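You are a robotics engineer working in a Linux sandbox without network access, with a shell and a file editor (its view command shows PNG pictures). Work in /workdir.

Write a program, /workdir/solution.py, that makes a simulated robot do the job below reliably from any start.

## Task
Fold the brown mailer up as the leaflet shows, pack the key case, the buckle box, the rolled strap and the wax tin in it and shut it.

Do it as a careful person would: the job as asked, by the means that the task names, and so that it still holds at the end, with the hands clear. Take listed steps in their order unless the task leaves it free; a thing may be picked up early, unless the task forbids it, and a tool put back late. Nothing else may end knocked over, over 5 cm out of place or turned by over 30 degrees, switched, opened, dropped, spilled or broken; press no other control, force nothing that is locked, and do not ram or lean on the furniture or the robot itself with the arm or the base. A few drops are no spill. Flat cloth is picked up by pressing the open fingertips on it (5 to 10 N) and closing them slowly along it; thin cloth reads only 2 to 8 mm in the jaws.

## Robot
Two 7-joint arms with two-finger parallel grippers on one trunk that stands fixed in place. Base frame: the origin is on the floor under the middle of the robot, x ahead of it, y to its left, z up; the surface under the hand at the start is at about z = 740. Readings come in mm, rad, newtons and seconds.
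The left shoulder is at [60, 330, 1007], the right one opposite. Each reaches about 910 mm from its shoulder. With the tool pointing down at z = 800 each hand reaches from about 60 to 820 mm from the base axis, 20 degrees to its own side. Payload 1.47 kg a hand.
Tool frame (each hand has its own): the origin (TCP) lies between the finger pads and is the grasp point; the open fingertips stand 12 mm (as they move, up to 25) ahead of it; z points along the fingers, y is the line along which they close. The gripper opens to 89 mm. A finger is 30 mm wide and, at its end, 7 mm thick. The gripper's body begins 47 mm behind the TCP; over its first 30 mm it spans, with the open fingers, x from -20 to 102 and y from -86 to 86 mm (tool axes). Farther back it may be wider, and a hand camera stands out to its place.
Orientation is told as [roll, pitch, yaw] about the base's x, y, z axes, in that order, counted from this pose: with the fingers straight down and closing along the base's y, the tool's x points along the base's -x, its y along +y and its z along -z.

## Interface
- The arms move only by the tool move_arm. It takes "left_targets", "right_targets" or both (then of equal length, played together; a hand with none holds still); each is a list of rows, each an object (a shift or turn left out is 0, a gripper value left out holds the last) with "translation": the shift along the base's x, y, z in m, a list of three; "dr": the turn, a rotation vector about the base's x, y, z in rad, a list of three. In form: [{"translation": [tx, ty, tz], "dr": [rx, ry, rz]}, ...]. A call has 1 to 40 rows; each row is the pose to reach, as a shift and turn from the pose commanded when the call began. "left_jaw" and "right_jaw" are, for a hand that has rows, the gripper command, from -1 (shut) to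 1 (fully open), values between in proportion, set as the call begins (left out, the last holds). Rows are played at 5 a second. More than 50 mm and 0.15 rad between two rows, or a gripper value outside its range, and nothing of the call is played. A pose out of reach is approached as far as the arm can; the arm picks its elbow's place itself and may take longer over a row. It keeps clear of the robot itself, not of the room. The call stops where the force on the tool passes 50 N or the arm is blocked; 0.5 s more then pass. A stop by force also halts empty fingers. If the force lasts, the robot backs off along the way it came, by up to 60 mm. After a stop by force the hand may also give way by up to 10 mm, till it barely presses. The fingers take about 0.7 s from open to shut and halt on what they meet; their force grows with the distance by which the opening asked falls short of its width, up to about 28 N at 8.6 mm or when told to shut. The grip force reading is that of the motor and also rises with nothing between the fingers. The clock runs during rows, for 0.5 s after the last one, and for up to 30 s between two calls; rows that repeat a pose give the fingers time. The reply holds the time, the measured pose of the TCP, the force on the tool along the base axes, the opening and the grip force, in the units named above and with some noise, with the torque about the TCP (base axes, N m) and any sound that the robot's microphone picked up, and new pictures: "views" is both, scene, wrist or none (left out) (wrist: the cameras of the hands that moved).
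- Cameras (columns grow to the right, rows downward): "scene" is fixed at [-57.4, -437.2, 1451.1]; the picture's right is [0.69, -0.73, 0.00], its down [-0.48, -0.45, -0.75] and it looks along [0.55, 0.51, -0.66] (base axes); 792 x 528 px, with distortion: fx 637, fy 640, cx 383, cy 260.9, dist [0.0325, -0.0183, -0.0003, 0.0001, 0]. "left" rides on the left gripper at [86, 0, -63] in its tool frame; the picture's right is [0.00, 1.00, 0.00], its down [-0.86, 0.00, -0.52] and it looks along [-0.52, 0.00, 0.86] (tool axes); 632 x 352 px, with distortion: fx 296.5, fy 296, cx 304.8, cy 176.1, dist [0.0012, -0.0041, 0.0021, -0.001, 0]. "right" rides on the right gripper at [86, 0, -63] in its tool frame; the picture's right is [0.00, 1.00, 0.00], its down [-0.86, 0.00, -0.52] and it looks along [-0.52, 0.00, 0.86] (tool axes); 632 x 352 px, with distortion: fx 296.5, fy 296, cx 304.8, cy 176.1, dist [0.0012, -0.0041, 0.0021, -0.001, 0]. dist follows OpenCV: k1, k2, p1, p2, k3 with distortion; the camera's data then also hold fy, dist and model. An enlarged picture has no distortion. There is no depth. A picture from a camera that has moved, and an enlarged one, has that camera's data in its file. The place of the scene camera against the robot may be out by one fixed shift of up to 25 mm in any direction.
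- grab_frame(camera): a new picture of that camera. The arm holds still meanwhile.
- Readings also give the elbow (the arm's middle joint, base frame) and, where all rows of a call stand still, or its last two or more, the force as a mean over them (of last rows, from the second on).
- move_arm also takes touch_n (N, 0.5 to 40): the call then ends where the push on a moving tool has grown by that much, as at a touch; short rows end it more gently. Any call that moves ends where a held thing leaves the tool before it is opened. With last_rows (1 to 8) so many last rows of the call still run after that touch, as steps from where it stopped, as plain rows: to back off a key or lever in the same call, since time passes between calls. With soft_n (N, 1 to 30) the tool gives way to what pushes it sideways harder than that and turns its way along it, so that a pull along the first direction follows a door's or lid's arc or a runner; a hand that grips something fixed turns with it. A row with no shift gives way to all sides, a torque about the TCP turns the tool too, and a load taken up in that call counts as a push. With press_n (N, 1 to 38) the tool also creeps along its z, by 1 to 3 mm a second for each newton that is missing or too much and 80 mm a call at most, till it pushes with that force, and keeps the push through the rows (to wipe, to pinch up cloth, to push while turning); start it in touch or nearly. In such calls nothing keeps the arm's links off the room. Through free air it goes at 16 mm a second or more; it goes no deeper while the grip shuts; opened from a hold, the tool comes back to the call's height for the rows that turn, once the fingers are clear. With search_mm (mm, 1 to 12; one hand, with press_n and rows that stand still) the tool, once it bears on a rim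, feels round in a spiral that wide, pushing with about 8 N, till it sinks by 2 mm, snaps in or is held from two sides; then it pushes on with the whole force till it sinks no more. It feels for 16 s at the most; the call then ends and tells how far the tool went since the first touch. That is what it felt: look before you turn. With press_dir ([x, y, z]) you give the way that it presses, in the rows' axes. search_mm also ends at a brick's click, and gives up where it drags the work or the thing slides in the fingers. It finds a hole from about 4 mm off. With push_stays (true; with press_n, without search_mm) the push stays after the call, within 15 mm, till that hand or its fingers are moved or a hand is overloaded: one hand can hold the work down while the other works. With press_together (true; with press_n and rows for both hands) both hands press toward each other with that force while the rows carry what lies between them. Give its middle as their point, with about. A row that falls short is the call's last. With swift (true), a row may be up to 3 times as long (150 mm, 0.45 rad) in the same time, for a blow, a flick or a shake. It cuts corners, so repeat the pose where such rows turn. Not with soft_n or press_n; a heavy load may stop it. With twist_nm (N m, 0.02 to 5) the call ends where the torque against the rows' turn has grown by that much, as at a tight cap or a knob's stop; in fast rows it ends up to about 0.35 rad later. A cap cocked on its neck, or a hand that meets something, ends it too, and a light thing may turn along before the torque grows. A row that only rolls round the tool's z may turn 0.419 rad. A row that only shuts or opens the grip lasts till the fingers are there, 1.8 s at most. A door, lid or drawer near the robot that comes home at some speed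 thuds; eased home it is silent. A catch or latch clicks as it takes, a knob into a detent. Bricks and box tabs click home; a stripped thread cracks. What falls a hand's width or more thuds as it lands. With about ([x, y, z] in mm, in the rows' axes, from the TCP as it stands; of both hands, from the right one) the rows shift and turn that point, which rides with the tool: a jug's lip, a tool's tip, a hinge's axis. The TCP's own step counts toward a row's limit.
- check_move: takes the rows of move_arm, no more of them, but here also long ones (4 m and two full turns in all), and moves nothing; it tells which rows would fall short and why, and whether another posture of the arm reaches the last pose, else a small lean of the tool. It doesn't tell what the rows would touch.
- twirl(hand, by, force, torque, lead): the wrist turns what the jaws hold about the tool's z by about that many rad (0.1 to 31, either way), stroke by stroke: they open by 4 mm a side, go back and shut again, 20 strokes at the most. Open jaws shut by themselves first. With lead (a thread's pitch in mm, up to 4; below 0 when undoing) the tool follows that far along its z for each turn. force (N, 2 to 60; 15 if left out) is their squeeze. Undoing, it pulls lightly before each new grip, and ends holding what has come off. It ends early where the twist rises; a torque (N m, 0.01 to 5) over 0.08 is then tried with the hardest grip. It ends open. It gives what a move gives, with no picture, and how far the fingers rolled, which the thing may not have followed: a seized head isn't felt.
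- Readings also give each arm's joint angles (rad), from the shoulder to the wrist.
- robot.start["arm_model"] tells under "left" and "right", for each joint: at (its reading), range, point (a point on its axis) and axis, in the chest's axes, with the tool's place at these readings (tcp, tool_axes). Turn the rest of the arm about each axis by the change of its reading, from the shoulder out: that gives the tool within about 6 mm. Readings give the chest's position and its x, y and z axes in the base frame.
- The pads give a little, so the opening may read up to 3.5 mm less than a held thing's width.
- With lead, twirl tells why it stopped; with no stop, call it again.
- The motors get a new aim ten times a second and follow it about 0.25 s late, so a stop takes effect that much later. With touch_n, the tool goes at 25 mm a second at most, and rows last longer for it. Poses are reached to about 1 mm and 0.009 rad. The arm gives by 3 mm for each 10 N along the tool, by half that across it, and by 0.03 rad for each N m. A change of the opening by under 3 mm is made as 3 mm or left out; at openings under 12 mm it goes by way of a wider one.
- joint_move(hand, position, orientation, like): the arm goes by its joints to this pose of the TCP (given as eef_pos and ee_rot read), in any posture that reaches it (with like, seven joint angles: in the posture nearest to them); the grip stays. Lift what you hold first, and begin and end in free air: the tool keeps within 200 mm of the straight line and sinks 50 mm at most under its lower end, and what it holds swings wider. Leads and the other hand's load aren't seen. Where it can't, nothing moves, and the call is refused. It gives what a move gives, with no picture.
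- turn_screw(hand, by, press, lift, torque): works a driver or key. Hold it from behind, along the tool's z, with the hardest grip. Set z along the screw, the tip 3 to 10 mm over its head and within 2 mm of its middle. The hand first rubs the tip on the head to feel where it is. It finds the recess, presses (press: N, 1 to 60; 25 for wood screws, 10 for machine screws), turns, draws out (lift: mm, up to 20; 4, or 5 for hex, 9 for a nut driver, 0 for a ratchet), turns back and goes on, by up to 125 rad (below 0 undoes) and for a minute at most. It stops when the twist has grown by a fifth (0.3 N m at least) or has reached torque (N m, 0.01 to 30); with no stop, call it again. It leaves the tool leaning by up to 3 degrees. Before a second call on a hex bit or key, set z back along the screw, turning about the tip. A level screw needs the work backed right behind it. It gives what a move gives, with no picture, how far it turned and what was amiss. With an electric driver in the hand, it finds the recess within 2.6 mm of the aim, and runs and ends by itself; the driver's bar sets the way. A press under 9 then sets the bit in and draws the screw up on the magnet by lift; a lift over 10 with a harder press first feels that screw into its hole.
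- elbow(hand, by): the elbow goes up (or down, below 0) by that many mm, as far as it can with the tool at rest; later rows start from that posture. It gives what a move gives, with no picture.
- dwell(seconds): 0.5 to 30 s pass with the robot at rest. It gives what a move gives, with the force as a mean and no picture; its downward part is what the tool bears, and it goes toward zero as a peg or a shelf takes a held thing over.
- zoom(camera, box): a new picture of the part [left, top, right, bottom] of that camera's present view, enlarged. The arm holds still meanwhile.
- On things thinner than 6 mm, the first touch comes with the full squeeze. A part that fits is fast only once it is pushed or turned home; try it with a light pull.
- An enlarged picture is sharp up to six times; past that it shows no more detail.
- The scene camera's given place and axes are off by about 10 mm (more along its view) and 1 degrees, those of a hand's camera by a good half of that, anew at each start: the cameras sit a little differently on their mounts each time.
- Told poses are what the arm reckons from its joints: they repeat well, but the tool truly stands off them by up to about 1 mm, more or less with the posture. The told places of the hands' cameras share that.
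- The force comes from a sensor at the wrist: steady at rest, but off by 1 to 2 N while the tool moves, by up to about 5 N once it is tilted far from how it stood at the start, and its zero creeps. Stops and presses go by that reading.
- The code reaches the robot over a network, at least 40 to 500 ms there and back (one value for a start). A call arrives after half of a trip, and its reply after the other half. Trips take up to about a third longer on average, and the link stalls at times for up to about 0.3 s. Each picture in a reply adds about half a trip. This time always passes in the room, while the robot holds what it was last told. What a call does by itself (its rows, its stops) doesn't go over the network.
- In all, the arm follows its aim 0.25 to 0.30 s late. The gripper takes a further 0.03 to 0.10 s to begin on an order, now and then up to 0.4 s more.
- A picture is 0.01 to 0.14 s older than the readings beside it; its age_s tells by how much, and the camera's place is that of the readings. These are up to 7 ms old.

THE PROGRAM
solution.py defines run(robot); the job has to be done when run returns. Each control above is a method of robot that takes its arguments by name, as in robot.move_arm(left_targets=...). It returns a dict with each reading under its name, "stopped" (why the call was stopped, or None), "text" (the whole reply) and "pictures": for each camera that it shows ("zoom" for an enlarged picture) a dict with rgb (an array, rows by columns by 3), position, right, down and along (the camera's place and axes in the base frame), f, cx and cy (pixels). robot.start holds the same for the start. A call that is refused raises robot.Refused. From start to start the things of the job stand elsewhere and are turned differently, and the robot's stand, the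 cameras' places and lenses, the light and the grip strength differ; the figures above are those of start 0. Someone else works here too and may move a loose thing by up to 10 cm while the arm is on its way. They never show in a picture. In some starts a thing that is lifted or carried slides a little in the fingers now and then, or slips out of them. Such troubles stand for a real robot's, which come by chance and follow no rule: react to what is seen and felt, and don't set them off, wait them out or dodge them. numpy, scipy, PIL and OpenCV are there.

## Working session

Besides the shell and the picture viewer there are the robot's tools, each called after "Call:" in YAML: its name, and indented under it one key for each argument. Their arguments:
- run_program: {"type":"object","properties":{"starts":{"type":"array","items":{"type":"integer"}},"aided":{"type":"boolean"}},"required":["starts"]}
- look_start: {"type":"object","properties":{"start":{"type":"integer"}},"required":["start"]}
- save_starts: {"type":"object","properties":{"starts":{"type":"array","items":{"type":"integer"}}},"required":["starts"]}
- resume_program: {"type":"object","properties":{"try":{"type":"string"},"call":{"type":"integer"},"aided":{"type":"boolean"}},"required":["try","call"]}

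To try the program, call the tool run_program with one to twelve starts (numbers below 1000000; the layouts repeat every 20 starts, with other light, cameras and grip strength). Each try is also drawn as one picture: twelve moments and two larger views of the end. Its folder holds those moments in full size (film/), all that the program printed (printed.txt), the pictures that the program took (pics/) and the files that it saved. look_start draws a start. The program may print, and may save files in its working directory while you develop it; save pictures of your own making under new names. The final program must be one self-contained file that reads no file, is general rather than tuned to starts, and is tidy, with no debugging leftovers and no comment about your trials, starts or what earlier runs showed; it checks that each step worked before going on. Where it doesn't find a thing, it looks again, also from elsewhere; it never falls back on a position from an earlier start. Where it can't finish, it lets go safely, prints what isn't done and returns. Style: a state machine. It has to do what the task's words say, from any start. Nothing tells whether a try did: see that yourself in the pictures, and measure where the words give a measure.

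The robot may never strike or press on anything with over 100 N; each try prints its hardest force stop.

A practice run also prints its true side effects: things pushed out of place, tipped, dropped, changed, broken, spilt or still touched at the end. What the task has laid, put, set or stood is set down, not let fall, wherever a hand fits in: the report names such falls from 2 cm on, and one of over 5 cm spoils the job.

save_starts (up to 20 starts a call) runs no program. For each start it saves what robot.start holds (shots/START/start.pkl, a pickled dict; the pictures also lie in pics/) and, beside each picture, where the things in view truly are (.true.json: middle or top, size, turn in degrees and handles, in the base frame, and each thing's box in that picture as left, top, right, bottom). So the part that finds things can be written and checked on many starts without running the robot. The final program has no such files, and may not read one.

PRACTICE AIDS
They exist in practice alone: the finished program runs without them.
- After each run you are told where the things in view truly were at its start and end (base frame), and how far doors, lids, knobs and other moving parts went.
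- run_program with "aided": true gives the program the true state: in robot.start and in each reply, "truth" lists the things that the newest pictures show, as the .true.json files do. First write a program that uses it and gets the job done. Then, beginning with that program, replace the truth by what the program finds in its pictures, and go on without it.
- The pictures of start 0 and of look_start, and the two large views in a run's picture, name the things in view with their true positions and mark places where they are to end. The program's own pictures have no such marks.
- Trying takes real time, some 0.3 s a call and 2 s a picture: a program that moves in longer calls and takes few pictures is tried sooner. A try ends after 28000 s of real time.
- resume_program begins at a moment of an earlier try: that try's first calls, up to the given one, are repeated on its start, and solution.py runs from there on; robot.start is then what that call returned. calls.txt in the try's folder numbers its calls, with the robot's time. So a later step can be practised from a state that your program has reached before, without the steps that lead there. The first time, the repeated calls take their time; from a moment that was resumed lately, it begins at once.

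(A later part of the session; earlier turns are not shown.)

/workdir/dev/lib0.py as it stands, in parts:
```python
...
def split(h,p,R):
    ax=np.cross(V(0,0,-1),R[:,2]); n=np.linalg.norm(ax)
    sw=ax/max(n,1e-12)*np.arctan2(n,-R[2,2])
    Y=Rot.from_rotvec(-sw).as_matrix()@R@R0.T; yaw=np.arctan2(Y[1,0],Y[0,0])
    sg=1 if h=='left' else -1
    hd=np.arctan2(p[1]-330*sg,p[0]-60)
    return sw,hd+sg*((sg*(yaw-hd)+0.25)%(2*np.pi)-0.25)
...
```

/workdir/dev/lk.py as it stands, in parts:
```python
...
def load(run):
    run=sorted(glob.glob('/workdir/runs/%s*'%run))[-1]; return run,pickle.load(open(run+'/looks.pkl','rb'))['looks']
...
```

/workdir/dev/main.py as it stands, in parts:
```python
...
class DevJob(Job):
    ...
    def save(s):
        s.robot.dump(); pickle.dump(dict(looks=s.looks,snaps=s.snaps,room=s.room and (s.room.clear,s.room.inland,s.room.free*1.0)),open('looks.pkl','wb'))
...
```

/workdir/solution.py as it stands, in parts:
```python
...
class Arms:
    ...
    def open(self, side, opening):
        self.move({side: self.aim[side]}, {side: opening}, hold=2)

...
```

Call:
run_program:
  starts: [120,121,122,123,124,125,126,127,128,129,130,131]

```text
start 120: the program ran to its end; ended at 1288 s after 601 calls; force stops 0; side effects: none; picture: runs/079_start120/film.png
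truly, at the start (base frame, mm): brown mailer middle [453.0, 189.0, 741.0], turned -72.0 degrees; key case middle [448.0, -215.0, 758.0], turned -54.0 degrees; brown mailer inside top [456.0, 190.0, 743.0], turned -72.0 degrees; buckle box middle [373.0, -268.0, 759.0], turned -54.0 degrees; rolled strap middle [430.0, -346.0, 759.0], turned -54.0 degrees; wax tin middle [508.0, -297.0, 758.0], turned -54.0 degrees; brown mailer right outer wall middle [494.0, 61.0, 741.0], turned to 0.0 degrees (shut 90.0, open 0.0); brown mailer right front ear middle [403.0, 38.0, 741.0], turned to -0.0 degrees (shut 90.0, open 0.0); brown mailer right wall top middle [505.0, 28.0, 741.0], turned to 0.0 degrees (shut 90.0, open 0.0); brown mailer right inner wall middle [516.0, -5.0, 741.0], turned to 0.0 degrees (shut 90.0, open 0.0); brown mailer front wall middle [362.0, 160.0, 741.0], turned to 0.0 degrees (shut 90.0, open 0.0); brown mailer right back ear middle [582.0, 96.0, 741.0], turned to 0.0 degrees (shut 90.0, open 0.0); spares board middle [432.0, -280.0, 744.0], turned -54.0 degrees; brown mailer back wall middle [544.0, 219.0, 741.0], turned to -0.0 degrees (shut 90.0, open 0.0); brown mailer right lid wing middle [670.0, 138.0, 741.0], turned to 0.0 degrees (shut 90.0, open 0.0); brown mailer left outer wall middle [411.0, 318.0, 741.0], turned to 0.0 degrees (shut 90.0, open 0.0)
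truly, at the end (base frame, mm): brown mailer right wall top middle [533.0, 55.0, 805.0], turned to 89.5 degrees (shut 90.0, open 0.0); brown mailer left wall top middle [452.0, 238.0, 805.0], turned to 89.7 degrees (shut 90.0, open 0.0); brown mailer right lid wing middle [529.0, 62.0, 779.0], turned to 89.0 degrees (shut 90.0, open 0.0); brown mailer left lid wing middle [455.0, 231.0, 779.0], turned to 89.0 degrees (shut 90.0, open 0.0); brown mailer right outer wall middle [534.0, 52.0, 773.0], turned to 89.6 degrees (shut 90.0, open 0.0); brown mailer left outer wall middle [451.0, 241.0, 773.0], turned to 89.6 degrees (shut 90.0, open 0.0); brown mailer right inner wall middle [531.0, 58.0, 774.0], turned to 89.9 degrees (shut 90.0, open 0.0); brown mailer left inner wall middle [454.0, 235.0, 774.0], turned to 89.6 degrees (shut 90.0, open 0.0); brown mailer lid middle [493.0, 147.0, 803.0], turned to 90.6 degrees (shut 90.0, open 0.0); brown mailer tuck flap middle [436.0, 122.0, 773.0], turned to 89.1 degrees (shut 90.0, open 0.0); brown mailer front wall middle [433.0, 121.0, 773.0], turned to 89.1 degrees (shut 90.0, open 0.0); brown mailer back wall middle [550.0, 172.0, 773.0], turned to 91.2 degrees (shut 90.0, open 0.0); spares board middle [432.0, -280.0, 744.0], turned -54.0 degrees; mailer leaflet middle [858.0, 157.0, 873.0], turned -107.0 degrees
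truly, parts that move: brown mailer right outer wall turns from 90 (shut) to 0 (open) degrees: 0 at the start, 0 to 90.4 on the way, 89.6 at the end; brown mailer right front ear turns from 90 (shut) to 0 (open) degrees: -0 at the start, -35.5 to 142.3 on the way, 89.6 at the end; brown mailer right wall top turns from 90 (shut) to 0 (open) degrees: 0 at the start, -0.7 to 98.7 on the way, 89.5 at the end; brown mailer right inner wall turns from 90 (shut) to 0 (open) degrees: 0 at the start, -0.1 to 110.1 on the way, 89.9 at the end; brown mailer front wall turns from 90 (shut) to 0 (open) degrees: 0 at the start, 0 to 150.2 on the way, 89.1 at the end; brown mailer right back ear turns from 90 (shut) to 0 (open) degrees: 0 at the start, -0.8 to 138.5 on the way, 89.6 at the end; brown mailer back wall turns from 90 (shut) to 0 (open) degrees: -0 at the start, -0 to 99.9 on the way, 91.2 at the end; brown mailer right lid wing turns from 90 (shut) to 0 (open) degrees: 0 at the start, -0.1 to 99.6 on the way, 89 at the end
lift the right side: the finger slipped off the edge
fold the tuck: it found no way there; nothing moved

start 121: the program ran to its end; ended at 1164 s after 565 calls; force stops 0; side effects: none; picture: runs/079_start121/film.png
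truly, at the start (base frame, mm): brown mailer middle [551.0, 246.0, 741.0], turned -128.0 degrees; key case middle [620.0, -257.0, 758.0], turned 160.0 degrees; brown mailer inside top [554.0, 243.0, 743.0], turned -128.0 degrees; buckle box middle [653.0, -171.0, 759.0], turned 160.0 degrees; rolled strap middle [562.0, -138.0, 759.0], turned 160.0 degrees; wax tin middle [525.0, -223.0, 758.0], turned 160.0 degrees; spares board middle [597.0, -193.0, 744.0], turned 160.0 degrees; brown mailer right outer wall middle [467.0, 139.0, 741.0], turned to 0.0 degrees (shut 90.0, open 0.0); brown mailer right wall top middle [446.0, 112.0, 741.0], turned to 0.0 degrees (shut 90.0, open 0.0); brown mailer right inner wall middle [425.0, 85.0, 741.0], turned to 0.0 degrees (shut 90.0, open 0.0); brown mailer right front ear middle [397.0, 203.0, 741.0], turned to -0.0 degrees (shut 90.0, open 0.0); brown mailer right back ear middle [546.0, 86.0, 741.0], turned to 0.0 degrees (shut 90.0, open 0.0); brown mailer front wall middle [476.0, 304.0, 741.0], turned to 0.0 degrees (shut 90.0, open 0.0); brown mailer back wall middle [626.0, 187.0, 741.0], turned to -0.0 degrees (shut 90.0, open 0.0); brown mailer right lid wing middle [630.0, 37.0, 741.0], turned to 0.0 degrees (shut 90.0, open 0.0); brown mailer lid middle [700.0, 129.0, 741.0], turned to 0.0 degrees (shut 90.0, open 0.0)
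truly, at the end (base frame, mm): brown mailer right wall top middle [531.0, 53.0, 805.0], turned to 87.0 degrees (shut 90.0, open 0.0); brown mailer left wall top middle [455.0, 238.0, 805.0], turned to 89.3 degrees (shut 90.0, open 0.0); brown mailer right lid wing middle [528.0, 60.0, 779.0], turned to 89.0 degrees (shut 90.0, open 0.0); brown mailer left lid wing middle [457.0, 231.0, 779.0], turned to 89.0 degrees (shut 90.0, open 0.0); brown mailer right outer wall middle [532.0, 50.0, 773.0], turned to 89.6 degrees (shut 90.0, open 0.0); brown mailer left outer wall middle [453.0, 242.0, 773.0], turned to 89.6 degrees (shut 90.0, open 0.0); brown mailer right inner wall middle [529.0, 57.0, 774.0], turned to 92.3 degrees (shut 90.0, open 0.0); brown mailer left inner wall middle [456.0, 235.0, 774.0], turned to 90.1 degrees (shut 90.0, open 0.0); brown mailer lid middle [493.0, 146.0, 802.0], turned to 90.8 degrees (shut 90.0, open 0.0); brown mailer front wall middle [433.0, 121.0, 773.0], turned to 89.2 degrees (shut 90.0, open 0.0); brown mailer tuck flap middle [436.0, 122.0, 772.0], turned to 88.8 degrees (shut 90.0, open 0.0); brown mailer back wall middle [551.0, 170.0, 773.0], turned to 91.2 degrees (shut 90.0, open 0.0); spares board middle [597.0, -193.0, 744.0], turned 160.0 degrees
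truly, parts that move: brown mailer right outer wall turns from 90 (shut) to 0 (open) degrees: 0 at the start, 0 to 90.4 on the way, 89.6 at the end; brown mailer right wall top turns from 90 (shut) to 0 (open) degrees: 0 at the start, -0.7 to 99 on the way, 87 at the end; brown mailer right inner wall turns from 90 (shut) to 0 (open) degrees: 0 at the start, 0 to 110.1 on the way, 92.3 at the end; brown mailer right front ear turns from 90 (shut) to 0 (open) degrees: -0 at the start, -31.3 to 139.3 on the way, 89.6 at the end; brown mailer right back ear turns from 90 (shut) to 0 (open) degrees: 0 at the start, -0.2 to 137.6 on the way, 89.6 at the end; brown mailer front wall turns from 90 (shut) to 0 (open) degrees: 0 at the start, 0 to 149.2 on the way, 89.2 at the end; brown mailer back wall turns from 90 (shut) to 0 (open) degrees: -0 at the start, -0 to 98.2 on the way, 91.2 at the end; brown mailer right lid wing turns from 90 (shut) to 0 (open) degrees: 0 at the start, 0 to 99.5 on the way, 89 at the end
pack the key case: the key case slipped out

start 122: the program ran to its end; ended at 1117 s after 550 calls; force stops 0; side effects: none; picture: runs/079_start122/film.png
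truly, at the start (base frame, mm): brown mailer middle [426.0, 134.0, 741.0], turned -71.0 degrees; key case middle [360.0, -353.0, 758.0], turned 126.0 degrees; brown mailer inside top [430.0, 136.0, 743.0], turned -71.0 degrees; buckle box middle [435.0, -300.0, 759.0], turned 126.0 degrees; rolled strap middle [378.0, -222.0, 759.0], turned 126.0 degrees; wax tin middle [300.0, -272.0, 758.0], turned 126.0 degrees; spares board middle [376.0, -288.0, 744.0], turned 126.0 degrees; brown mailer right front ear middle [380.0, -18.0, 741.0], turned to -0.0 degrees (shut 90.0, open 0.0); brown mailer right outer wall middle [471.0, 7.0, 741.0], turned to 0.0 degrees (shut 90.0, open 0.0); brown mailer front wall middle [336.0, 103.0, 741.0], turned to 0.0 degrees (shut 90.0, open 0.0); brown mailer right wall top middle [483.0, -26.0, 741.0], turned to 0.0 degrees (shut 90.0, open 0.0); brown mailer right inner wall middle [494.0, -58.0, 741.0], turned to 0.0 degrees (shut 90.0, open 0.0); brown mailer right back ear middle [558.0, 44.0, 741.0], turned to 0.0 degrees (shut 90.0, open 0.0); brown mailer back wall middle [516.0, 166.0, 741.0], turned to -0.0 degrees (shut 90.0, open 0.0); brown mailer left front ear middle [295.0, 224.0, 741.0], turned to -0.0 degrees (shut 90.0, open 0.0); brown mailer left outer wall middle [381.0, 262.0, 741.0], turned to 0.0 degrees (shut 90.0, open 0.0)
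truly, at the end (base frame, mm): brown mailer right wall top middle [529.0, 51.0, 804.0], turned to 91.6 degrees (shut 90.0, open 0.0); brown mailer left wall top middle [453.0, 237.0, 804.0], turned to 90.5 degrees (shut 90.0, open 0.0); brown mailer right lid wing middle [525.0, 58.0, 779.0], turned to 89.0 degrees (shut 90.0, open 0.0); brown mailer left lid wing middle [456.0, 229.0, 779.0], turned to 89.0 degrees (shut 90.0, open 0.0); brown mailer right outer wall middle [530.0, 48.0, 773.0], turned to 89.6 degrees (shut 90.0, open 0.0); brown mailer left outer wall middle [452.0, 240.0, 773.0], turned to 89.6 degrees (shut 90.0, open 0.0); brown mailer right inner wall middle [527.0, 55.0, 773.0], turned to 87.8 degrees (shut 90.0, open 0.0); brown mailer left inner wall middle [454.0, 233.0, 773.0], turned to 88.8 degrees (shut 90.0, open 0.0); brown mailer lid middle [491.0, 144.0, 802.0], turned to 90.9 degrees (shut 90.0, open 0.0); brown mailer front wall middle [431.0, 120.0, 773.0], turned to 89.1 degrees (shut 90.0, open 0.0); brown mailer tuck flap middle [434.0, 121.0, 772.0], turned to 88.7 degrees (shut 90.0, open 0.0); brown mailer back wall middle [549.0, 168.0, 773.0], turned to 91.2 degrees (shut 90.0, open 0.0); mailer leaflet middle [864.0, 25.0, 873.0], turned -101.0 degrees; spares board middle [376.0, -288.0, 744.0], turned 126.0 degrees
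truly, parts that move: brown mailer right front ear turns from 90 (shut) to 0 (open) degrees: -0 at the start, -38.6 to 139.2 on the way, 89.6 at the end; brown mailer right outer wall turns from 90 (shut) to 0 (open) degrees: 0 at the start, -0.1 to 90.4 on the way, 89.6 at the end; brown mailer front wall turns from 90 (shut) to 0 (open) degrees: 0 at the start, 0 to 151 on the way, 89.1 at the end; brown mailer right wall top turns from 90 (shut) to 0 (open) degrees: 0 at the start, -0.6 to 99.3 on the way, 91.6 at the end; brown mailer right inner wall turns from 90 (shut) to 0 (open) degrees: 0 at the start, 0 to 108.7 on the way, 87.8 at the end; brown mailer right back ear turns from 90 (shut) to 0 (open) degrees: 0 at the start, -1.5 to 137.3 on the way, 89.6 at the end; brown mailer back wall turns from 90 (shut) to 0 (open) degrees: -0 at the start, -0 to 101.8 on the way, 91.2 at the end; brown mailer left front ear turns from 90 (shut) to 0 (open) degrees: -0 at the start, -38.6 to 140.9 on the way, 89.6 at the end

start 123: the program ran to its end; ended at 1209 s after 542 calls; force stops 0; side effects: none; picture: runs/079_start123/film.png
truly, at the start (base frame, mm): brown mailer middle [439.0, 241.0, 741.0], turned -76.0 degrees; key case middle [495.0, -271.0, 758.0], turned 140.0 degrees; brown mailer inside top [442.0, 242.0, 743.0], turned -76.0 degrees; buckle box middle [556.0, -203.0, 759.0], turned 140.0 degrees; rolled strap middle [482.0, -140.0, 759.0], turned 140.0 degrees; wax tin middle [418.0, -206.0, 758.0], turned 140.0 degrees; brown mailer right outer wall middle [472.0, 110.0, 741.0], turned to 0.0 degrees (shut 90.0, open 0.0); brown mailer front wall middle [346.0, 218.0, 741.0], turned to 0.0 degrees (shut 90.0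, open 0.0); brown mailer right front ear middle [379.0, 93.0, 741.0], turned to -0.0 degrees (shut 90.0, open 0.0); brown mailer right wall top middle [481.0, 77.0, 741.0], turned to 0.0 degrees (shut 90.0, open 0.0); spares board middle [496.0, -204.0, 744.0], turned 140.0 degrees; brown mailer back wall middle [531.0, 265.0, 741.0], turned to -0.0 degrees (shut 90.0, open 0.0); brown mailer right back ear middle [562.0, 140.0, 741.0], turned to 0.0 degrees (shut 90.0, open 0.0); brown mailer right inner wall middle [489.0, 43.0, 741.0], turned to 0.0 degrees (shut 90.0, open 0.0); brown mailer left outer wall middle [405.0, 372.0, 741.0], turned to 0.0 degrees (shut 90.0, open 0.0); brown mailer left front ear middle [315.0, 342.0, 741.0], turned to -0.0 degrees (shut 90.0, open 0.0)
truly, at the end (base frame, mm): brown mailer left wall top middle [447.0, 235.0, 805.0], turned to 89.6 degrees (shut 90.0, open 0.0); brown mailer right wall top middle [529.0, 52.0, 805.0], turned to 87.3 degrees (shut 90.0, open 0.0); brown mailer left lid wing middle [450.0, 228.0, 779.0], turned to 89.0 degrees (shut 90.0, open 0.0); brown mailer right lid wing middle [525.0, 59.0, 779.0], turned to 89.0 degrees (shut 90.0, open 0.0); brown mailer left outer wall middle [446.0, 238.0, 773.0], turned to 89.6 degrees (shut 90.0, open 0.0); brown mailer right outer wall middle [530.0, 49.0, 773.0], turned to 89.6 degrees (shut 90.0, open 0.0); brown mailer left inner wall middle [449.0, 231.0, 774.0], turned to 89.8 degrees (shut 90.0, open 0.0); brown mailer right inner wall middle [527.0, 55.0, 774.0], turned to 92.0 degrees (shut 90.0, open 0.0); brown mailer lid middle [488.0, 143.0, 802.0], turned to 90.6 degrees (shut 90.0, open 0.0); brown mailer tuck flap middle [432.0, 118.0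, 772.0], turned to 89.0 degrees (shut 90.0, open 0.0); brown mailer front wall middle [429.0, 117.0, 773.0], turned to 89.1 degrees (shut 90.0, open 0.0); brown mailer back wall middle [546.0, 169.0, 773.0], turned to 91.2 degrees (shut 90.0, open 0.0); spares board middle [496.0, -204.0, 744.0], turned 140.0 degrees
truly, parts that move: brown mailer right outer wall turns from 90 (shut) to 0 (open) degrees: 0 at the start, 0 to 90.4 on the way, 89.6 at the end; brown mailer front wall turns from 90 (shut) to 0 (open) degrees: 0 at the start, 0 to 149 on the way, 89.1 at the end; brown mailer right front ear turns from 90 (shut) to 0 (open) degrees: -0 at the start, -30.7 to 140 on the way, 89.6 at the end; brown mailer right wall top turns from 90 (shut) to 0 (open) degrees: 0 at the start, -0.7 to 99.1 on the way, 87.3 at the end; brown mailer back wall turns from 90 (shut) to 0 (open) degrees: -0 at the start, -0 to 99.8 on the way, 91.2 at the end; brown mailer right back ear turns from 90 (shut) to 0 (open) degrees: 0 at the start, -0.9 to 139.2 on the way, 89.6 at the end; brown mailer right inner wall turns from 90 (shut) to 0 (open) degrees: 0 at the start, -0.2 to 109.3 on the way, 92 at the end; brown mailer left outer wall turns from 90 (shut) to 0 (open) degrees: 0 at the start, -0.2 to 91.6 on the way, 89.6 at the end

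start 124: the program ran to its end; ended at 1155 s after 596 calls; force stops 0; side effects: none; picture: runs/079_start124/film.png
truly, at the start (base frame, mm): brown mailer middle [400.0, 254.0, 741.0], turned -88.0 degrees; key case middle [279.0, -162.0, 758.0], turned 13.0 degrees; brown mailer inside top [404.0, 254.0, 743.0], turned -88.0 degrees; buckle box middle [298.0, -252.0, 759.0], turned 13.0 degrees; rolled strap middle [392.0, -230.0, 759.0], turned 13.0 degrees; wax tin middle [377.0, -139.0, 758.0], turned 13.0 degrees; brown mailer right outer wall middle [405.0, 119.0, 741.0], turned to 0.0 degrees (shut 90.0, open 0.0); brown mailer right back ear middle [499.0, 129.0, 741.0], turned to 0.0 degrees (shut 90.0, open 0.0); brown mailer right wall top middle [406.0, 84.0, 741.0], turned to 0.0 degrees (shut 90.0, open 0.0); brown mailer right inner wall middle [407.0, 50.0, 741.0], turned to 0.0 degrees (shut 90.0, open 0.0); brown mailer back wall middle [496.0, 257.0, 741.0], turned to -0.0 degrees (shut 90.0, open 0.0); brown mailer right front ear middle [311.0, 122.0, 741.0], turned to -0.0 degrees (shut 90.0, open 0.0); spares board middle [333.0, -203.0, 744.0], turned 13.0 degrees; brown mailer right lid wing middle [595.0, 145.0, 741.0], turned to 0.0 degrees (shut 90.0, open 0.0); brown mailer front wall middle [305.0, 251.0, 741.0], turned to 0.0 degrees (shut 90.0, open 0.0); brown mailer lid middle [590.0, 260.0, 741.0], turned to 0.0 degrees (shut 90.0, open 0.0)
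truly, at the end (base frame, mm): brown mailer right wall top middle [528.0, 52.0, 804.0], turned to 92.6 degrees (shut 90.0, open 0.0); brown mailer left wall top middle [450.0, 236.0, 805.0], turned to 88.9 degrees (shut 90.0, open 0.0); brown mailer right lid wing middle [525.0, 59.0, 779.0], turned to 89.0 degrees (shut 90.0, open 0.0); brown mailer left lid wing middle [453.0, 229.0, 779.0], turned to 89.0 degrees (shut 90.0, open 0.0); brown mailer right outer wall middle [530.0, 49.0, 773.0], turned to 89.6 degrees (shut 90.0, open 0.0); brown mailer left outer wall middle [448.0, 239.0, 773.0], turned to 89.6 degrees (shut 90.0, open 0.0); brown mailer right inner wall middle [527.0, 56.0, 773.0], turned to 86.8 degrees (shut 90.0, open 0.0); brown mailer left inner wall middle [451.0, 233.0, 774.0], turned to 90.5 degrees (shut 90.0, open 0.0); brown mailer lid middle [489.0, 144.0, 802.0], turned to 90.9 degrees (shut 90.0, open 0.0); brown mailer front wall middle [430.0, 119.0, 773.0], turned to 89.1 degrees (shut 90.0, open 0.0); brown mailer tuck flap middle [433.0, 120.0, 772.0], turned to 88.7 degrees (shut 90.0, open 0.0); brown mailer back wall middle [547.0, 169.0, 773.0], turned to 91.2 degrees (shut 90.0, open 0.0); spares board middle [333.0, -203.0, 744.0], turned 13.0 degrees
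truly, parts that move: brown mailer right outer wall turns from 90 (shut) to 0 (open) degrees: 0 at the start, -0.1 to 90.4 on the way, 89.6 at the end; brown mailer right back ear turns from 90 (shut) to 0 (open) degrees: 0 at the start, -0.8 to 137.5 on the way, 89.6 at the end; brown mailer right wall top turns from 90 (shut) to 0 (open) degrees: 0 at the start, -0.7 to 99.6 on the way, 92.6 at the end; brown mailer right inner wall turns from 90 (shut) to 0 (open) degrees: 0 at the start, 0 to 109 on the way, 86.8 at the end; brown mailer back wall turns from 90 (shut) to 0 (open) degrees: -0 at the start, -0 to 100.3 on the way, 91.2 at the end; brown mailer right front ear turns from 90 (shut) to 0 (open) degrees: -0 at the start, -36.2 to 141.4 on the way, 89.6 at the end; brown mailer right lid wing turns from 90 (shut) to 0 (open) degrees: 0 at the start, -0.5 to 99.2 on the way, 89 at the end; brown mailer front wall turns from 90 (shut) to 0 (open) degrees: 0 at the start, 0 to 150.4 on the way, 89.1 at the end
lift the right side: the finger slipped off the edge

start 125: the program ran to its end; ended at 1064 s after 542 calls; force stops 0; side effects: none; picture: runs/079_start125/film.png
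truly, at the start (base frame, mm): brown mailer middle [415.0, 307.0, 741.0], turned -131.0 degrees; key case middle [359.0, -131.0, 758.0], turned -16.0 degrees; brown mailer inside top [418.0, 304.0, 743.0], turned -131.0 degrees; buckle box middle [331.0, -219.0, 759.0], turned -16.0 degrees; rolled strap middle [424.0, -246.0, 759.0], turned -16.0 degrees; wax tin middle [456.0, -159.0, 758.0], turned -16.0 degrees; spares board middle [386.0, -193.0, 744.0], turned -16.0 degrees; brown mailer right back ear middle [402.0, 148.0, 741.0], turned to 0.0 degrees (shut 90.0, open 0.0); brown mailer right lid wing middle [484.0, 95.0, 741.0], turned to 0.0 degrees (shut 90.0, open 0.0); brown mailer back wall middle [487.0, 245.0, 741.0], turned to -0.0 degrees (shut 90.0, open 0.0); brown mailer right outer wall middle [327.0, 205.0, 741.0], turned to 0.0 degrees (shut 90.0, open 0.0); brown mailer right wall top middle [304.0, 178.0, 741.0], turned to 0.0 degrees (shut 90.0, open 0.0); brown mailer lid middle [558.0, 183.0, 741.0], turned to 0.0 degrees (shut 90.0, open 0.0); brown mailer right inner wall middle [281.0, 152.0, 741.0], turned to 0.0 degrees (shut 90.0, open 0.0); brown mailer right front ear middle [259.0, 271.0, 741.0], turned to -0.0 degrees (shut 90.0, open 0.0); brown mailer tuck flap middle [627.0, 125.0, 741.0], turned to -0.0 degrees (shut 90.0, open 0.0)
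truly, at the end (base frame, mm): brown mailer right wall top middle [534.0, 55.0, 805.0], turned to 86.2 degrees (shut 90.0, open 0.0); brown mailer left wall top middle [455.0, 239.0, 805.0], turned to 89.9 degrees (shut 90.0, open 0.0); brown mailer right lid wing middle [531.0, 62.0, 779.0], turned to 89.0 degrees (shut 90.0, open 0.0); brown mailer left lid wing middle [458.0, 232.0, 779.0], turned to 89.0 degrees (shut 90.0, open 0.0); brown mailer right outer wall middle [535.0, 52.0, 773.0], turned to 89.6 degrees (shut 90.0, open 0.0); brown mailer left outer wall middle [454.0, 242.0, 773.0], turned to 89.6 degrees (shut 90.0, open 0.0); brown mailer right inner wall middle [533.0, 58.0, 774.0], turned to 93.1 degrees (shut 90.0, open 0.0); brown mailer left inner wall middle [457.0, 236.0, 773.0], turned to 89.4 degrees (shut 90.0, open 0.0); brown mailer lid middle [495.0, 147.0, 802.0], turned to 90.9 degrees (shut 90.0, open 0.0); brown mailer front wall middle [435.0, 122.0, 773.0], turned to 89.2 degrees (shut 90.0, open 0.0); brown mailer tuck flap middle [438.0, 123.0, 772.0], turned to 88.7 degrees (shut 90.0, open 0.0); brown mailer back wall middle [553.0, 172.0, 773.0], turned to 91.2 degrees (shut 90.0, open 0.0); spares board middle [386.0, -193.0, 744.0], turned -16.0 degrees; mailer leaflet middle [858.0, 198.0, 873.0], turned -80.0 degrees
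truly, parts that move: brown mailer right back ear turns from 90 (shut) to 0 (open) degrees: 0 at the start, -1.7 to 138.5 on the way, 89.6 at the end; brown mailer right lid wing turns from 90 (shut) to 0 (open) degrees: 0 at the start, 0 to 100.8 on the way, 89 at the end; brown mailer back wall turns from 90 (shut) to 0 (open) degrees: -0 at the start, -0 to 101.7 on the way, 91.2 at the end; brown mailer right outer wall turns from 90 (shut) to 0 (open) degrees: 0 at the start, 0 to 90.4 on the way, 89.6 at the end; brown mailer right wall top turns from 90 (shut) to 0 (open) degrees: 0 at the start, -0.7 to 99.6 on the way, 86.2 at the end; brown mailer lid turns from 90 (shut) to 0 (open) degrees: 0 at the start, -18.9 to 90.9 on the way, 90.9 at the end; brown mailer right inner wall turns from 90 (shut) to 0 (open) degrees: 0 at the start, -0.1 to 109.4 on the way, 93.1 at the end; brown mailer right front ear turns from 90 (shut) to 0 (open) degrees: -0 at the start, -36.3 to 140.1 on the way, 89.6 at the end

start 126: the program ran to its end; ended at 1291 s after 559 calls; force stops 0; side effects: none; picture: runs/079_start126/film.png
truly, at the start (base frame, mm): brown mailer middle [449.0, 151.0, 741.0], turned -97.0 degrees; key case middle [635.0, -285.0, 758.0], turned -171.0 degrees; brown mailer inside top [453.0, 150.0, 743.0], turned -97.0 degrees; buckle box middle [623.0, -194.0, 759.0], turned -171.0 degrees; rolled strap middle [527.0, -209.0, 759.0], turned -171.0 degrees; wax tin middle [535.0, -301.0, 758.0], turned -171.0 degrees; brown mailer front wall middle [354.0, 162.0, 741.0], turned to 0.0 degrees (shut 90.0, open 0.0); brown mailer back wall middle [544.0, 140.0, 741.0], turned to -0.0 degrees (shut 90.0, open 0.0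); brown mailer right outer wall middle [433.0, 17.0, 741.0], turned to 0.0 degrees (shut 90.0, open 0.0); brown mailer left outer wall middle [465.0, 285.0, 741.0], turned to 0.0 degrees (shut 90.0, open 0.0); brown mailer right front ear middle [340.0, 34.0, 741.0], turned to -0.0 degrees (shut 90.0, open 0.0); brown mailer left front ear middle [370.0, 290.0, 741.0], turned to -0.0 degrees (shut 90.0, open 0.0); brown mailer right back ear middle [527.0, 12.0, 741.0], turned to 0.0 degrees (shut 90.0, open 0.0); brown mailer right wall top middle [429.0, -18.0, 741.0], turned to 0.0 degrees (shut 90.0, open 0.0); brown mailer left back ear middle [557.0, 267.0, 741.0], turned to 0.0 degrees (shut 90.0, open 0.0); brown mailer left wall top middle [469.0, 319.0, 741.0], turned to 0.0 degrees (shut 90.0, open 0.0)
truly, at the end (base frame, mm): brown mailer left wall top middle [453.0, 239.0, 805.0], turned to 89.5 degrees (shut 90.0, open 0.0); brown mailer right wall top middle [529.0, 54.0, 805.0], turned to 89.6 degrees (shut 90.0, open 0.0); brown mailer left lid wing middle [455.0, 232.0, 779.0], turned to 89.0 degrees (shut 90.0, open 0.0); brown mailer right lid wing middle [526.0, 61.0, 779.0], turned to 89.0 degrees (shut 90.0, open 0.0); brown mailer left outer wall middle [451.0, 242.0, 773.0], turned to 89.6 degrees (shut 90.0, open 0.0); brown mailer right outer wall middle [530.0, 51.0, 773.0], turned to 89.6 degrees (shut 90.0, open 0.0); brown mailer left inner wall middle [454.0, 235.0, 774.0], turned to 89.8 degrees (shut 90.0, open 0.0); brown mailer right inner wall middle [527.0, 57.0, 774.0], turned to 89.8 degrees (shut 90.0, open 0.0); brown mailer lid middle [491.0, 146.0, 802.0], turned to 90.6 degrees (shut 90.0, open 0.0); brown mailer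 tuck flap middle [434.0, 123.0, 772.0], turned to 89.0 degrees (shut 90.0, open 0.0); brown mailer front wall middle [431.0, 122.0, 773.0], turned to 89.1 degrees (shut 90.0, open 0.0); brown mailer back wall middle [549.0, 170.0, 773.0], turned to 91.2 degrees (shut 90.0, open 0.0); spares board middle [584.0, -241.0, 744.0], turned -171.0 degrees
truly, parts that move: brown mailer front wall turns from 90 (shut) to 0 (open) degrees: 0 at the start, 0 to 149.1 on the way, 89.1 at the end; brown mailer back wall turns from 90 (shut) to 0 (open) degrees: -0 at the start, -0 to 100.6 on the way, 91.2 at the end; brown mailer right outer wall turns from 90 (shut) to 0 (open) degrees: 0 at the start, 0 to 90.4 on the way, 89.6 at the end; brown mailer left outer wall turns from 90 (shut) to 0 (open) degrees: 0 at the start, -0.2 to 91.1 on the way, 89.6 at the end; brown mailer right front ear turns from 90 (shut) to 0 (open) degrees: -0 at the start, -31 to 137.1 on the way, 89.6 at the end; brown mailer left front ear turns from 90 (shut) to 0 (open) degrees: -0 at the start, -31 to 142 on the way, 89.6 at the end; brown mailer right back ear turns from 90 (shut) to 0 (open) degrees: 0 at the start, -1.1 to 137.6 on the way, 89.6 at the end; brown mailer right wall top turns from 90 (shut) to 0 (open) degrees: 0 at the start, -0.7 to 99.5 on the way, 89.6 at the end

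start 127: the program ran to its end; ended at 1234 s after 556 calls; force stops 0; side effects: none; picture: runs/079_start127/film.png
truly, at the start (base frame, mm): brown mailer middle [381.0, 316.0, 741.0], turned -76.0 degrees; key case middle [564.0, -195.0, 758.0], turned -159.0 degrees; brown mailer inside top [385.0, 317.0, 743.0], turned -76.0 degrees; buckle box middle [533.0, -109.0, 759.0], turned -159.0 degrees; rolled strap middle [442.0, -143.0, 759.0], turned -159.0 degrees; wax tin middle [470.0, -231.0, 758.0], turned -159.0 degrees; brown mailer back wall middle [474.0, 338.0, 741.0], turned to -0.0 degrees (shut 90.0, open 0.0); brown mailer right back ear middle [503.0, 213.0, 741.0], turned to 0.0 degrees (shut 90.0, open 0.0); brown mailer right outer wall middle [413.0, 185.0, 741.0], turned to 0.0 degrees (shut 90.0, open 0.0); brown mailer lid middle [565.0, 361.0, 741.0], turned to 0.0 degrees (shut 90.0, open 0.0); brown mailer right wall top middle [421.0, 151.0, 741.0], turned to 0.0 degrees (shut 90.0, open 0.0); brown mailer right lid wing middle [593.0, 249.0, 741.0], turned to 0.0 degrees (shut 90.0, open 0.0); brown mailer right inner wall middle [429.0, 117.0, 741.0], turned to 0.0 degrees (shut 90.0, open 0.0); brown mailer front wall middle [288.0, 293.0, 741.0], turned to 0.0 degrees (shut 90.0, open 0.0); brown mailer right front ear middle [320.0, 169.0, 741.0], turned to -0.0 degrees (shut 90.0, open 0.0); brown mailer left back ear middle [442.0, 463.0, 741.0], turned to 0.0 degrees (shut 90.0, open 0.0)
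truly, at the end (base frame, mm): brown mailer right wall top middle [532.0, 54.0, 804.0], turned to 92.4 degrees (shut 90.0, open 0.0); brown mailer left wall top middle [453.0, 238.0, 805.0], turned to 89.9 degrees (shut 90.0, open 0.0); brown mailer right lid wing middle [528.0, 61.0, 779.0], turned to 89.0 degrees (shut 90.0, open 0.0); brown mailer left lid wing middle [456.0, 231.0, 779.0], turned to 89.0 degrees (shut 90.0, open 0.0); brown mailer right outer wall middle [533.0, 50.0, 773.0], turned to 89.6 degrees (shut 90.0, open 0.0); brown mailer left outer wall middle [452.0, 241.0, 773.0], turned to 89.6 degrees (shut 90.0, open 0.0); brown mailer right inner wall middle [530.0, 57.0, 773.0], turned to 87.0 degrees (shut 90.0, open 0.0); brown mailer left inner wall middle [455.0, 235.0, 773.0], turned to 89.4 degrees (shut 90.0, open 0.0); brown mailer lid middle [493.0, 146.0, 802.0], turned to 90.9 degrees (shut 90.0, open 0.0); spares board middle [505.0, -162.0, 744.0], turned -159.0 degrees; brown mailer front wall middle [433.0, 121.0, 773.0], turned to 89.2 degrees (shut 90.0, open 0.0); brown mailer tuck flap middle [436.0, 122.0, 772.0], turned to 88.7 degrees (shut 90.0, open 0.0); brown mailer back wall middle [551.0, 171.0, 773.0], turned to 91.2 degrees (shut 90.0, open 0.0)
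truly, parts that move: brown mailer back wall turns from 90 (shut) to 0 (open) degrees: -0 at the start, -0 to 102.1 on the way, 91.2 at the end; brown mailer right back ear turns from 90 (shut) to 0 (open) degrees: 0 at the start, -1.5 to 138.3 on the way, 89.6 at the end; brown mailer right outer wall turns from 90 (shut) to 0 (open) degrees: 0 at the start, -0.1 to 90.4 on the way, 89.6 at the end; brown mailer lid turns from 90 (shut) to 0 (open) degrees: 0 at the start, -18.7 to 90.9 on the way, 90.9 at the end; brown mailer right wall top turns from 90 (shut) to 0 (open) degrees: 0 at the start, -0.7 to 99.6 on the way, 92.4 at the end; brown mailer right lid wing turns from 90 (shut) to 0 (open) degrees: 0 at the start, 0 to 100.2 on the way, 89 at the end; brown mailer right inner wall turns from 90 (shut) to 0 (open) degrees: 0 at the start, -0.2 to 109.3 on the way, 87 at the end; brown mailer front wall turns from 90 (shut) to 0 (open) degrees: 0 at the start, 0 to 150.1 on the way, 89.2 at the end

start 128: the program ran to its end; ended at 1198 s after 541 calls; force stops 0; side effects: none; picture: runs/079_start128/film.png
truly, at the start (base frame, mm): brown mailer middle [403.0, 235.0, 741.0], turned -115.0 degrees; key case middle [460.0, -157.0, 758.0], turned -87.0 degrees; brown mailer inside top [407.0, 233.0, 743.0], turned -115.0 degrees; buckle box middle [368.0, -159.0, 759.0], turned -87.0 degrees; rolled strap middle [372.0, -256.0, 759.0], turned -87.0 degrees; wax tin middle [465.0, -258.0, 758.0], turned -87.0 degrees; brown mailer back wall middle [490.0, 195.0, 741.0], turned to -0.0 degrees (shut 90.0, open 0.0); brown mailer lid middle [575.0, 155.0, 741.0], turned to 0.0 degrees (shut 90.0, open 0.0); brown mailer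 left back ear middle [543.0, 312.0, 741.0], turned to 0.0 degrees (shut 90.0, open 0.0); brown mailer right back ear middle [434.0, 79.0, 741.0], turned to 0.0 degrees (shut 90.0, open 0.0); brown mailer left lid wing middle [625.0, 259.0, 741.0], turned to 0.0 degrees (shut 90.0, open 0.0); brown mailer right lid wing middle [527.0, 50.0, 741.0], turned to 0.0 degrees (shut 90.0, open 0.0); brown mailer left outer wall middle [460.0, 357.0, 741.0], turned to 0.0 degrees (shut 90.0, open 0.0); brown mailer right outer wall middle [346.0, 113.0, 741.0], turned to 0.0 degrees (shut 90.0, open 0.0); brown mailer tuck flap middle [657.0, 117.0, 741.0], turned to -0.0 degrees (shut 90.0, open 0.0); brown mailer left wall top middle [475.0, 389.0, 741.0], turned to 0.0 degrees (shut 90.0, open 0.0)
truly, at the end (base frame, mm): brown mailer right wall top middle [531.0, 52.0, 805.0], turned to 90.0 degrees (shut 90.0, open 0.0); brown mailer left wall top middle [455.0, 238.0, 805.0], turned to 89.3 degrees (shut 90.0, open 0.0); brown mailer right lid wing middle [528.0, 59.0, 779.0], turned to 89.0 degrees (shut 90.0, open 0.0); brown mailer left lid wing middle [458.0, 231.0, 779.0], turned to 89.0 degrees (shut 90.0, open 0.0); brown mailer right outer wall middle [532.0, 49.0, 773.0], turned to 89.6 degrees (shut 90.0, open 0.0); brown mailer left outer wall middle [454.0, 241.0, 773.0], turned to 89.6 degrees (shut 90.0, open 0.0); brown mailer right inner wall middle [529.0, 56.0, 773.0], turned to 89.4 degrees (shut 90.0, open 0.0); brown mailer left inner wall middle [457.0, 234.0, 774.0], turned to 90.1 degrees (shut 90.0, open 0.0); brown mailer lid middle [493.0, 145.0, 802.0], turned to 90.9 degrees (shut 90.0, open 0.0); brown mailer front wall middle [433.0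, 121.0, 773.0], turned to 89.1 degrees (shut 90.0, open 0.0); brown mailer tuck flap middle [436.0, 122.0, 772.0], turned to 88.7 degrees (shut 90.0, open 0.0); brown mailer back wall middle [552.0, 169.0, 773.0], turned to 91.2 degrees (shut 90.0, open 0.0); spares board middle [410.0, -202.0, 744.0], turned -87.0 degrees
truly, parts that move: brown mailer back wall turns from 90 (shut) to 0 (open) degrees: -0 at the start, -0 to 99.6 on the way, 91.2 at the end; brown mailer lid turns from 90 (shut) to 0 (open) degrees: 0 at the start, -17.9 to 90.9 on the way, 90.9 at the end; brown mailer left back ear turns from 90 (shut) to 0 (open) degrees: 0 at the start, -0.8 to 139.7 on the way, 89.6 at the end; brown mailer right back ear turns from 90 (shut) to 0 (open) degrees: 0 at the start, -0.8 to 139.1 on the way, 89.6 at the end; brown mailer left lid wing turns from 90 (shut) to 0 (open) degrees: 0 at the start, -0.5 to 100.2 on the way, 89 at the end; brown mailer right lid wing turns from 90 (shut) to 0 (open) degrees: 0 at the start, 0 to 99.8 on the way, 89 at the end; brown mailer left outer wall turns from 90 (shut) to 0 (open) degrees: 0 at the start, -0.2 to 91.1 on the way, 89.6 at the end; brown mailer right outer wall turns from 90 (shut) to 0 (open) degrees: 0 at the start, 0 to 90.4 on the way, 89.6 at the end

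start 129: the program ran to its end; ended at 1214 s after 541 calls; force stops 0; side effects: none; picture: runs/079_start129/film.png
truly, at the start (base frame, mm): brown mailer middle [350.0, 283.0, 741.0], turned -58.0 degrees; key case middle [510.0, -146.0, 758.0], turned -135.0 degrees; brown mailer inside top [353.0, 285.0, 743.0], turned -58.0 degrees; buckle box middle [447.0, -79.0, 759.0], turned -135.0 degrees; rolled strap middle [378.0, -147.0, 759.0], turned -135.0 degrees; wax tin middle [439.0, -217.0, 758.0], turned -135.0 degrees; spares board middle [443.0, -139.0, 744.0], turned -135.0 degrees; brown mailer right outer wall middle [422.0, 169.0, 741.0], turned to 0.0 degrees (shut 90.0, open 0.0); brown mailer right back ear middle [498.0, 225.0, 741.0], turned to 0.0 degrees (shut 90.0, open 0.0); brown mailer back wall middle [431.0, 334.0, 741.0], turned to -0.0 degrees (shut 90.0, open 0.0); brown mailer right wall top middle [441.0, 140.0, 741.0], turned to 0.0 degrees (shut 90.0, open 0.0); brown mailer right inner wall middle [459.0, 111.0, 741.0], turned to 0.0 degrees (shut 90.0, open 0.0); brown mailer right front ear middle [339.0, 124.0, 741.0], turned to -0.0 degrees (shut 90.0, open 0.0); brown mailer front wall middle [270.0, 232.0, 741.0], turned to 0.0 degrees (shut 90.0, open 0.0); brown mailer right lid wing middle [573.0, 288.0, 741.0], turned to 0.0 degrees (shut 90.0, open 0.0); brown mailer lid middle [510.0, 385.0, 741.0], turned to -0.0 degrees (shut 90.0, open 0.0)
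truly, at the end (base frame, mm): brown mailer right wall top middle [531.0, 53.0, 805.0], turned to 89.7 degrees (shut 90.0, open 0.0); brown mailer left wall top middle [450.0, 237.0, 805.0], turned to 88.8 degrees (shut 90.0, open 0.0); brown mailer right lid wing middle [527.0, 60.0, 779.0], turned to 89.0 degrees (shut 90.0, open 0.0); brown mailer left lid wing middle [453.0, 230.0, 779.0], turned to 89.0 degrees (shut 90.0, open 0.0); brown mailer right outer wall middle [532.0, 50.0, 773.0], turned to 89.6 degrees (shut 90.0, open 0.0); brown mailer left outer wall middle [448.0, 240.0, 773.0], turned to 89.6 degrees (shut 90.0, open 0.0); brown mailer right inner wall middle [529.0, 57.0, 774.0], turned to 89.7 degrees (shut 90.0, open 0.0); brown mailer left inner wall middle [451.0, 233.0, 774.0], turned to 90.6 degrees (shut 90.0, open 0.0); brown mailer lid middle [490.0, 145.0, 802.0], turned to 90.8 degrees (shut 90.0, open 0.0); brown mailer front wall middle [431.0, 119.0, 773.0], turned to 89.2 degrees (shut 90.0, open 0.0); brown mailer tuck flap middle [434.0, 120.0, 772.0], turned to 88.8 degrees (shut 90.0, open 0.0); brown mailer back wall middle [548.0, 171.0, 773.0], turned to 91.2 degrees (shut 90.0, open 0.0); spares board middle [443.0, -139.0, 744.0], turned -135.0 degrees
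truly, parts that move: brown mailer right outer wall turns from 90 (shut) to 0 (open) degrees: 0 at the start, -0.1 to 90.4 on the way, 89.6 at the end; brown mailer right back ear turns from 90 (shut) to 0 (open) degrees: 0 at the start, -0.9 to 137.9 on the way, 89.6 at the end; brown mailer back wall turns from 90 (shut) to 0 (open) degrees: -0 at the start, -0 to 100.4 on the way, 91.2 at the end; brown mailer right wall top turns from 90 (shut) to 0 (open) degrees: 0 at the start, -0.6 to 99.3 on the way, 89.7 at the end; brown mailer right inner wall turns from 90 (shut) to 0 (open) degrees: 0 at the start, -0.1 to 109.3 on the way, 89.7 at the end; brown mailer right front ear turns from 90 (shut) to 0 (open) degrees: -0 at the start, -33.6 to 140.6 on the way, 89.6 at the end; brown mailer front wall turns from 90 (shut) to 0 (open) degrees: 0 at the start, 0 to 149.7 on the way, 89.2 at the end; brown mailer right lid wing turns from 90 (shut) to 0 (open) degrees: 0 at the start, -0.2 to 99.6 on the way, 89 at the end

start 130: the program ran to its end; ended at 1083 s after 541 calls; force stops 0; side effects: none; picture: runs/079_start130/film.png
truly, at the start (base frame, mm): brown mailer middle [382.0, 216.0, 741.0], turned -94.0 degrees; key case middle [482.0, -222.0, 758.0], turned 96.0 degrees; brown mailer inside top [386.0, 216.0, 743.0], turned -94.0 degrees; buckle box middle [574.0, -214.0, 759.0], turned 96.0 degrees; rolled strap middle [563.0, -118.0, 759.0], turned 96.0 degrees; wax tin middle [471.0, -122.0, 758.0], turned 96.0 degrees; brown mailer back wall middle [477.0, 210.0, 741.0], turned to -0.0 degrees (shut 90.0, open 0.0); brown mailer lid middle [571.0, 204.0, 741.0], turned to 0.0 degrees (shut 90.0, open 0.0); brown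 mailer right back ear middle [467.0, 81.0, 741.0], turned to 0.0 degrees (shut 90.0, open 0.0); brown mailer right lid wing middle [565.0, 88.0, 741.0], turned to 0.0 degrees (shut 90.0, open 0.0); brown mailer tuck flap middle [661.0, 198.0, 741.0], turned to -0.0 degrees (shut 90.0, open 0.0); brown mailer left lid wing middle [580.0, 319.0, 741.0], turned to 0.0 degrees (shut 90.0, open 0.0); brown mailer left back ear middle [484.0, 338.0, 741.0], turned to 0.0 degrees (shut 90.0, open 0.0); brown mailer right outer wall middle [373.0, 81.0, 741.0], turned to 0.0 degrees (shut 90.0, open 0.0); spares board middle [529.0, -174.0, 744.0], turned 96.0 degrees; brown mailer right wall top middle [371.0, 46.0, 741.0], turned to 0.0 degrees (shut 90.0, open 0.0)
truly, at the end (base frame, mm): brown mailer left wall top middle [458.0, 239.0, 804.0], turned to 91.0 degrees (shut 90.0, open 0.0); brown mailer right wall top middle [532.0, 53.0, 804.0], turned to 90.4 degrees (shut 90.0, open 0.0); brown mailer left lid wing middle [460.0, 232.0, 779.0], turned to 89.0 degrees (shut 90.0, open 0.0); brown mailer right lid wing middle [529.0, 60.0, 779.0], turned to 89.0 degrees (shut 90.0, open 0.0); brown mailer left outer wall middle [457.0, 242.0, 773.0], turned to 89.6 degrees (shut 90.0, open 0.0); brown mailer right outer wall middle [533.0, 50.0, 773.0], turned to 89.6 degrees (shut 90.0, open 0.0); brown mailer left inner wall middle [459.0, 235.0, 773.0], turned to 88.3 degrees (shut 90.0, open 0.0); brown mailer right inner wall middle [531.0, 56.0, 773.0], turned to 88.9 degrees (shut 90.0, open 0.0); brown mailer lid middle [495.0, 146.0, 803.0], turned to 90.3 degrees (shut 90.0, open 0.0); brown mailer tuck flap middle [438.0, 123.0, 773.0], turned to 89.4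 degrees (shut 90.0, open 0.0); brown mailer front wall middle [435.0, 122.0, 773.0], turned to 89.1 degrees (shut 90.0, open 0.0); spares board middle [529.0, -174.0, 744.0], turned 96.0 degrees; brown mailer back wall middle [554.0, 169.0, 773.0], turned to 91.2 degrees (shut 90.0, open 0.0); mailer leaflet middle [849.0, 174.0, 873.0], turned -77.0 degrees
truly, parts that move: brown mailer back wall turns from 90 (shut) to 0 (open) degrees: -0 at the start, -0 to 99.6 on the way, 91.2 at the end; brown mailer lid turns from 90 (shut) to 0 (open) degrees: 0 at the start, -17.7 to 90.3 on the way, 90.3 at the end; brown mailer right back ear turns from 90 (shut) to 0 (open) degrees: 0 at the start, -0.6 to 138.3 on the way, 89.6 at the end; brown mailer right lid wing turns from 90 (shut) to 0 (open) degrees: 0 at the start, 0 to 100.3 on the way, 89 at the end; brown mailer tuck flap turns from 90 (shut) to 0 (open) degrees: -0 at the start, -1.4 to 111.9 on the way, 89.4 at the end; brown mailer left lid wing turns from 90 (shut) to 0 (open) degrees: 0 at the start, -0.2 to 100.5 on the way, 89 at the end; brown mailer left back ear turns from 90 (shut) to 0 (open) degrees: 0 at the start, -0.7 to 139.6 on the way, 89.6 at the end; brown mailer right outer wall turns from 90 (shut) to 0 (open) degrees: 0 at the start, 0 to 90.4 on the way, 89.6 at the end

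start 131: the program ran to its end; ended at 1121 s after 543 calls; force stops 0; side effects: none; picture: runs/079_start131/film.png
truly, at the start (base frame, mm): brown mailer middle [425.0, 232.0, 741.0], turned -107.0 degrees; key case middle [456.0, -230.0, 758.0], turned 82.0 degrees; brown mailer inside top [428.0, 231.0, 743.0], turned -107.0 degrees; buckle box middle [547.0, -245.0, 759.0], turned 82.0 degrees; rolled strap middle [560.0, -149.0, 759.0], turned 82.0 degrees; wax tin middle [470.0, -130.0, 758.0], turned 82.0 degrees; brown mailer right back ear middle [476.0, 81.0, 741.0], turned to 0.0 degrees (shut 90.0, open 0.0); brown mailer back wall middle [516.0, 203.0, 741.0], turned to -0.0 degrees (shut 90.0, open 0.0); brown mailer right outer wall middle [384.0, 103.0, 741.0], turned to 0.0 degrees (shut 90.0, open 0.0); brown mailer right wall top middle [374.0, 70.0, 741.0], turned to 0.0 degrees (shut 90.0, open 0.0); brown mailer right lid wing middle [572.0, 65.0, 741.0], turned to 0.0 degrees (shut 90.0, open 0.0); spares board middle [513.0, -195.0, 744.0], turned 82.0 degrees; brown mailer lid middle [605.0, 175.0, 741.0], turned to -0.0 degrees (shut 90.0, open 0.0); brown mailer right inner wall middle [363.0, 37.0, 741.0], turned to 0.0 degrees (shut 90.0, open 0.0); brown mailer right front ear middle [296.0, 138.0, 741.0], turned to -0.0 degrees (shut 90.0, open 0.0); brown mailer front wall middle [334.0, 261.0, 741.0], turned to 0.0 degrees (shut 90.0, open 0.0)
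truly, at the end (base frame, mm): brown mailer right wall top middle [532.0, 54.0, 804.0], turned to 94.2 degrees (shut 90.0, open 0.0); brown mailer left wall top middle [455.0, 239.0, 804.0], turned to 91.5 degrees (shut 90.0, open 0.0); brown mailer right lid wing middle [529.0, 61.0, 779.0], turned to 89.0 degrees (shut 90.0, open 0.0); brown mailer left lid wing middle [458.0, 232.0, 779.0], turned to 89.0 degrees (shut 90.0, open 0.0); brown mailer right outer wall middle [533.0, 51.0, 773.0], turned to 89.6 degrees (shut 90.0, open 0.0); brown mailer left outer wall middle [454.0, 242.0, 773.0], turned to 89.6 degrees (shut 90.0, open 0.0); brown mailer right inner wall middle [530.0, 57.0, 773.0], turned to 85.1 degrees (shut 90.0, open 0.0); brown mailer left inner wall middle [457.0, 236.0, 773.0], turned to 87.9 degrees (shut 90.0, open 0.0); brown mailer lid middle [494.0, 147.0, 802.0], turned to 90.9 degrees (shut 90.0, open 0.0); brown mailer front wall middle [434.0, 122.0, 773.0], turned to 89.1 degrees (shut 90.0, open 0.0); brown mailer tuck flap middle [437.0, 123.0, 772.0], turned to 88.7 degrees (shut 90.0, open 0.0); brown mailer back wall middle [552.0, 171.0, 773.0], turned to 91.2 degrees (shut 90.0, open 0.0); spares board middle [513.0, -195.0, 744.0], turned 82.0 degrees
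truly, parts that move: brown mailer right back ear turns from 90 (shut) to 0 (open) degrees: 0 at the start, 0 to 138.4 on the way, 89.6 at the end; brown mailer back wall turns from 90 (shut) to 0 (open) degrees: -0 at the start, -0 to 97.4 on the way, 91.2 at the end; brown mailer right outer wall turns from 90 (shut) to 0 (open) degrees: 0 at the start, 0 to 90.4 on the way, 89.6 at the end; brown mailer right wall top turns from 90 (shut) to 0 (open) degrees: 0 at the start, -0.7 to 99.7 on the way, 94.2 at the end; brown mailer right lid wing turns from 90 (shut) to 0 (open) degrees: 0 at the start, -0.3 to 99.9 on the way, 89 at the end; brown mailer lid turns from 90 (shut) to 0 (open) degrees: -0 at the start, -18.2 to 90.9 on the way, 90.9 at the end; brown mailer right inner wall turns from 90 (shut) to 0 (open) degrees: 0 at the start, -0.1 to 108.3 on the way, 85.1 at the end; brown mailer right front ear turns from 90 (shut) to 0 (open) degrees: -0 at the start, -38 to 140.5 on the way, 89.6 at the end
```

```bash
cd /workdir && cp solution.py final_079.py && cp -r src src_079 && cat > dev/inbox.py <<'EOF'
import sys,glob,json,numpy as np
from PIL import Image,ImageDraw
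ims=[]
for r in sorted(glob.glob('/workdir/runs/%s_*'%sys.argv[1])):
    best=None
    for f in sorted(glob.glob(r+'/pics/*_right.json'),key=lambda f:int(f.split('/')[-1].split('_')[0])):
        d=json.load(open(f)); p=np.array(d['position']); 
        if abs(p[2]-953)<6 and abs(p[0]-455)<45 and abs(p[1]-236)<45: best=f
    im=Image.open(best.replace('.json','.png')).convert('RGB').crop((130,0,500,300)).resize((308,250)) if best else Image.new('RGB',(308,250))
    ImageDraw.Draw(im).text((4,4),r.split('/')[-1]+' '+(best or '').split('/')[-1],fill=(255,255,0)); ims.append(np.array(im))
while len(ims)%4: ims.append(ims[0]*0)
Image.fromarray(np.vstack([np.hstack(ims[i:i+4]) for i in range(0,len(ims),4)])).save('/workdir/pics/v.png')
EOF
python3 dev/inbox.py 079
```

```text
(no output)
```

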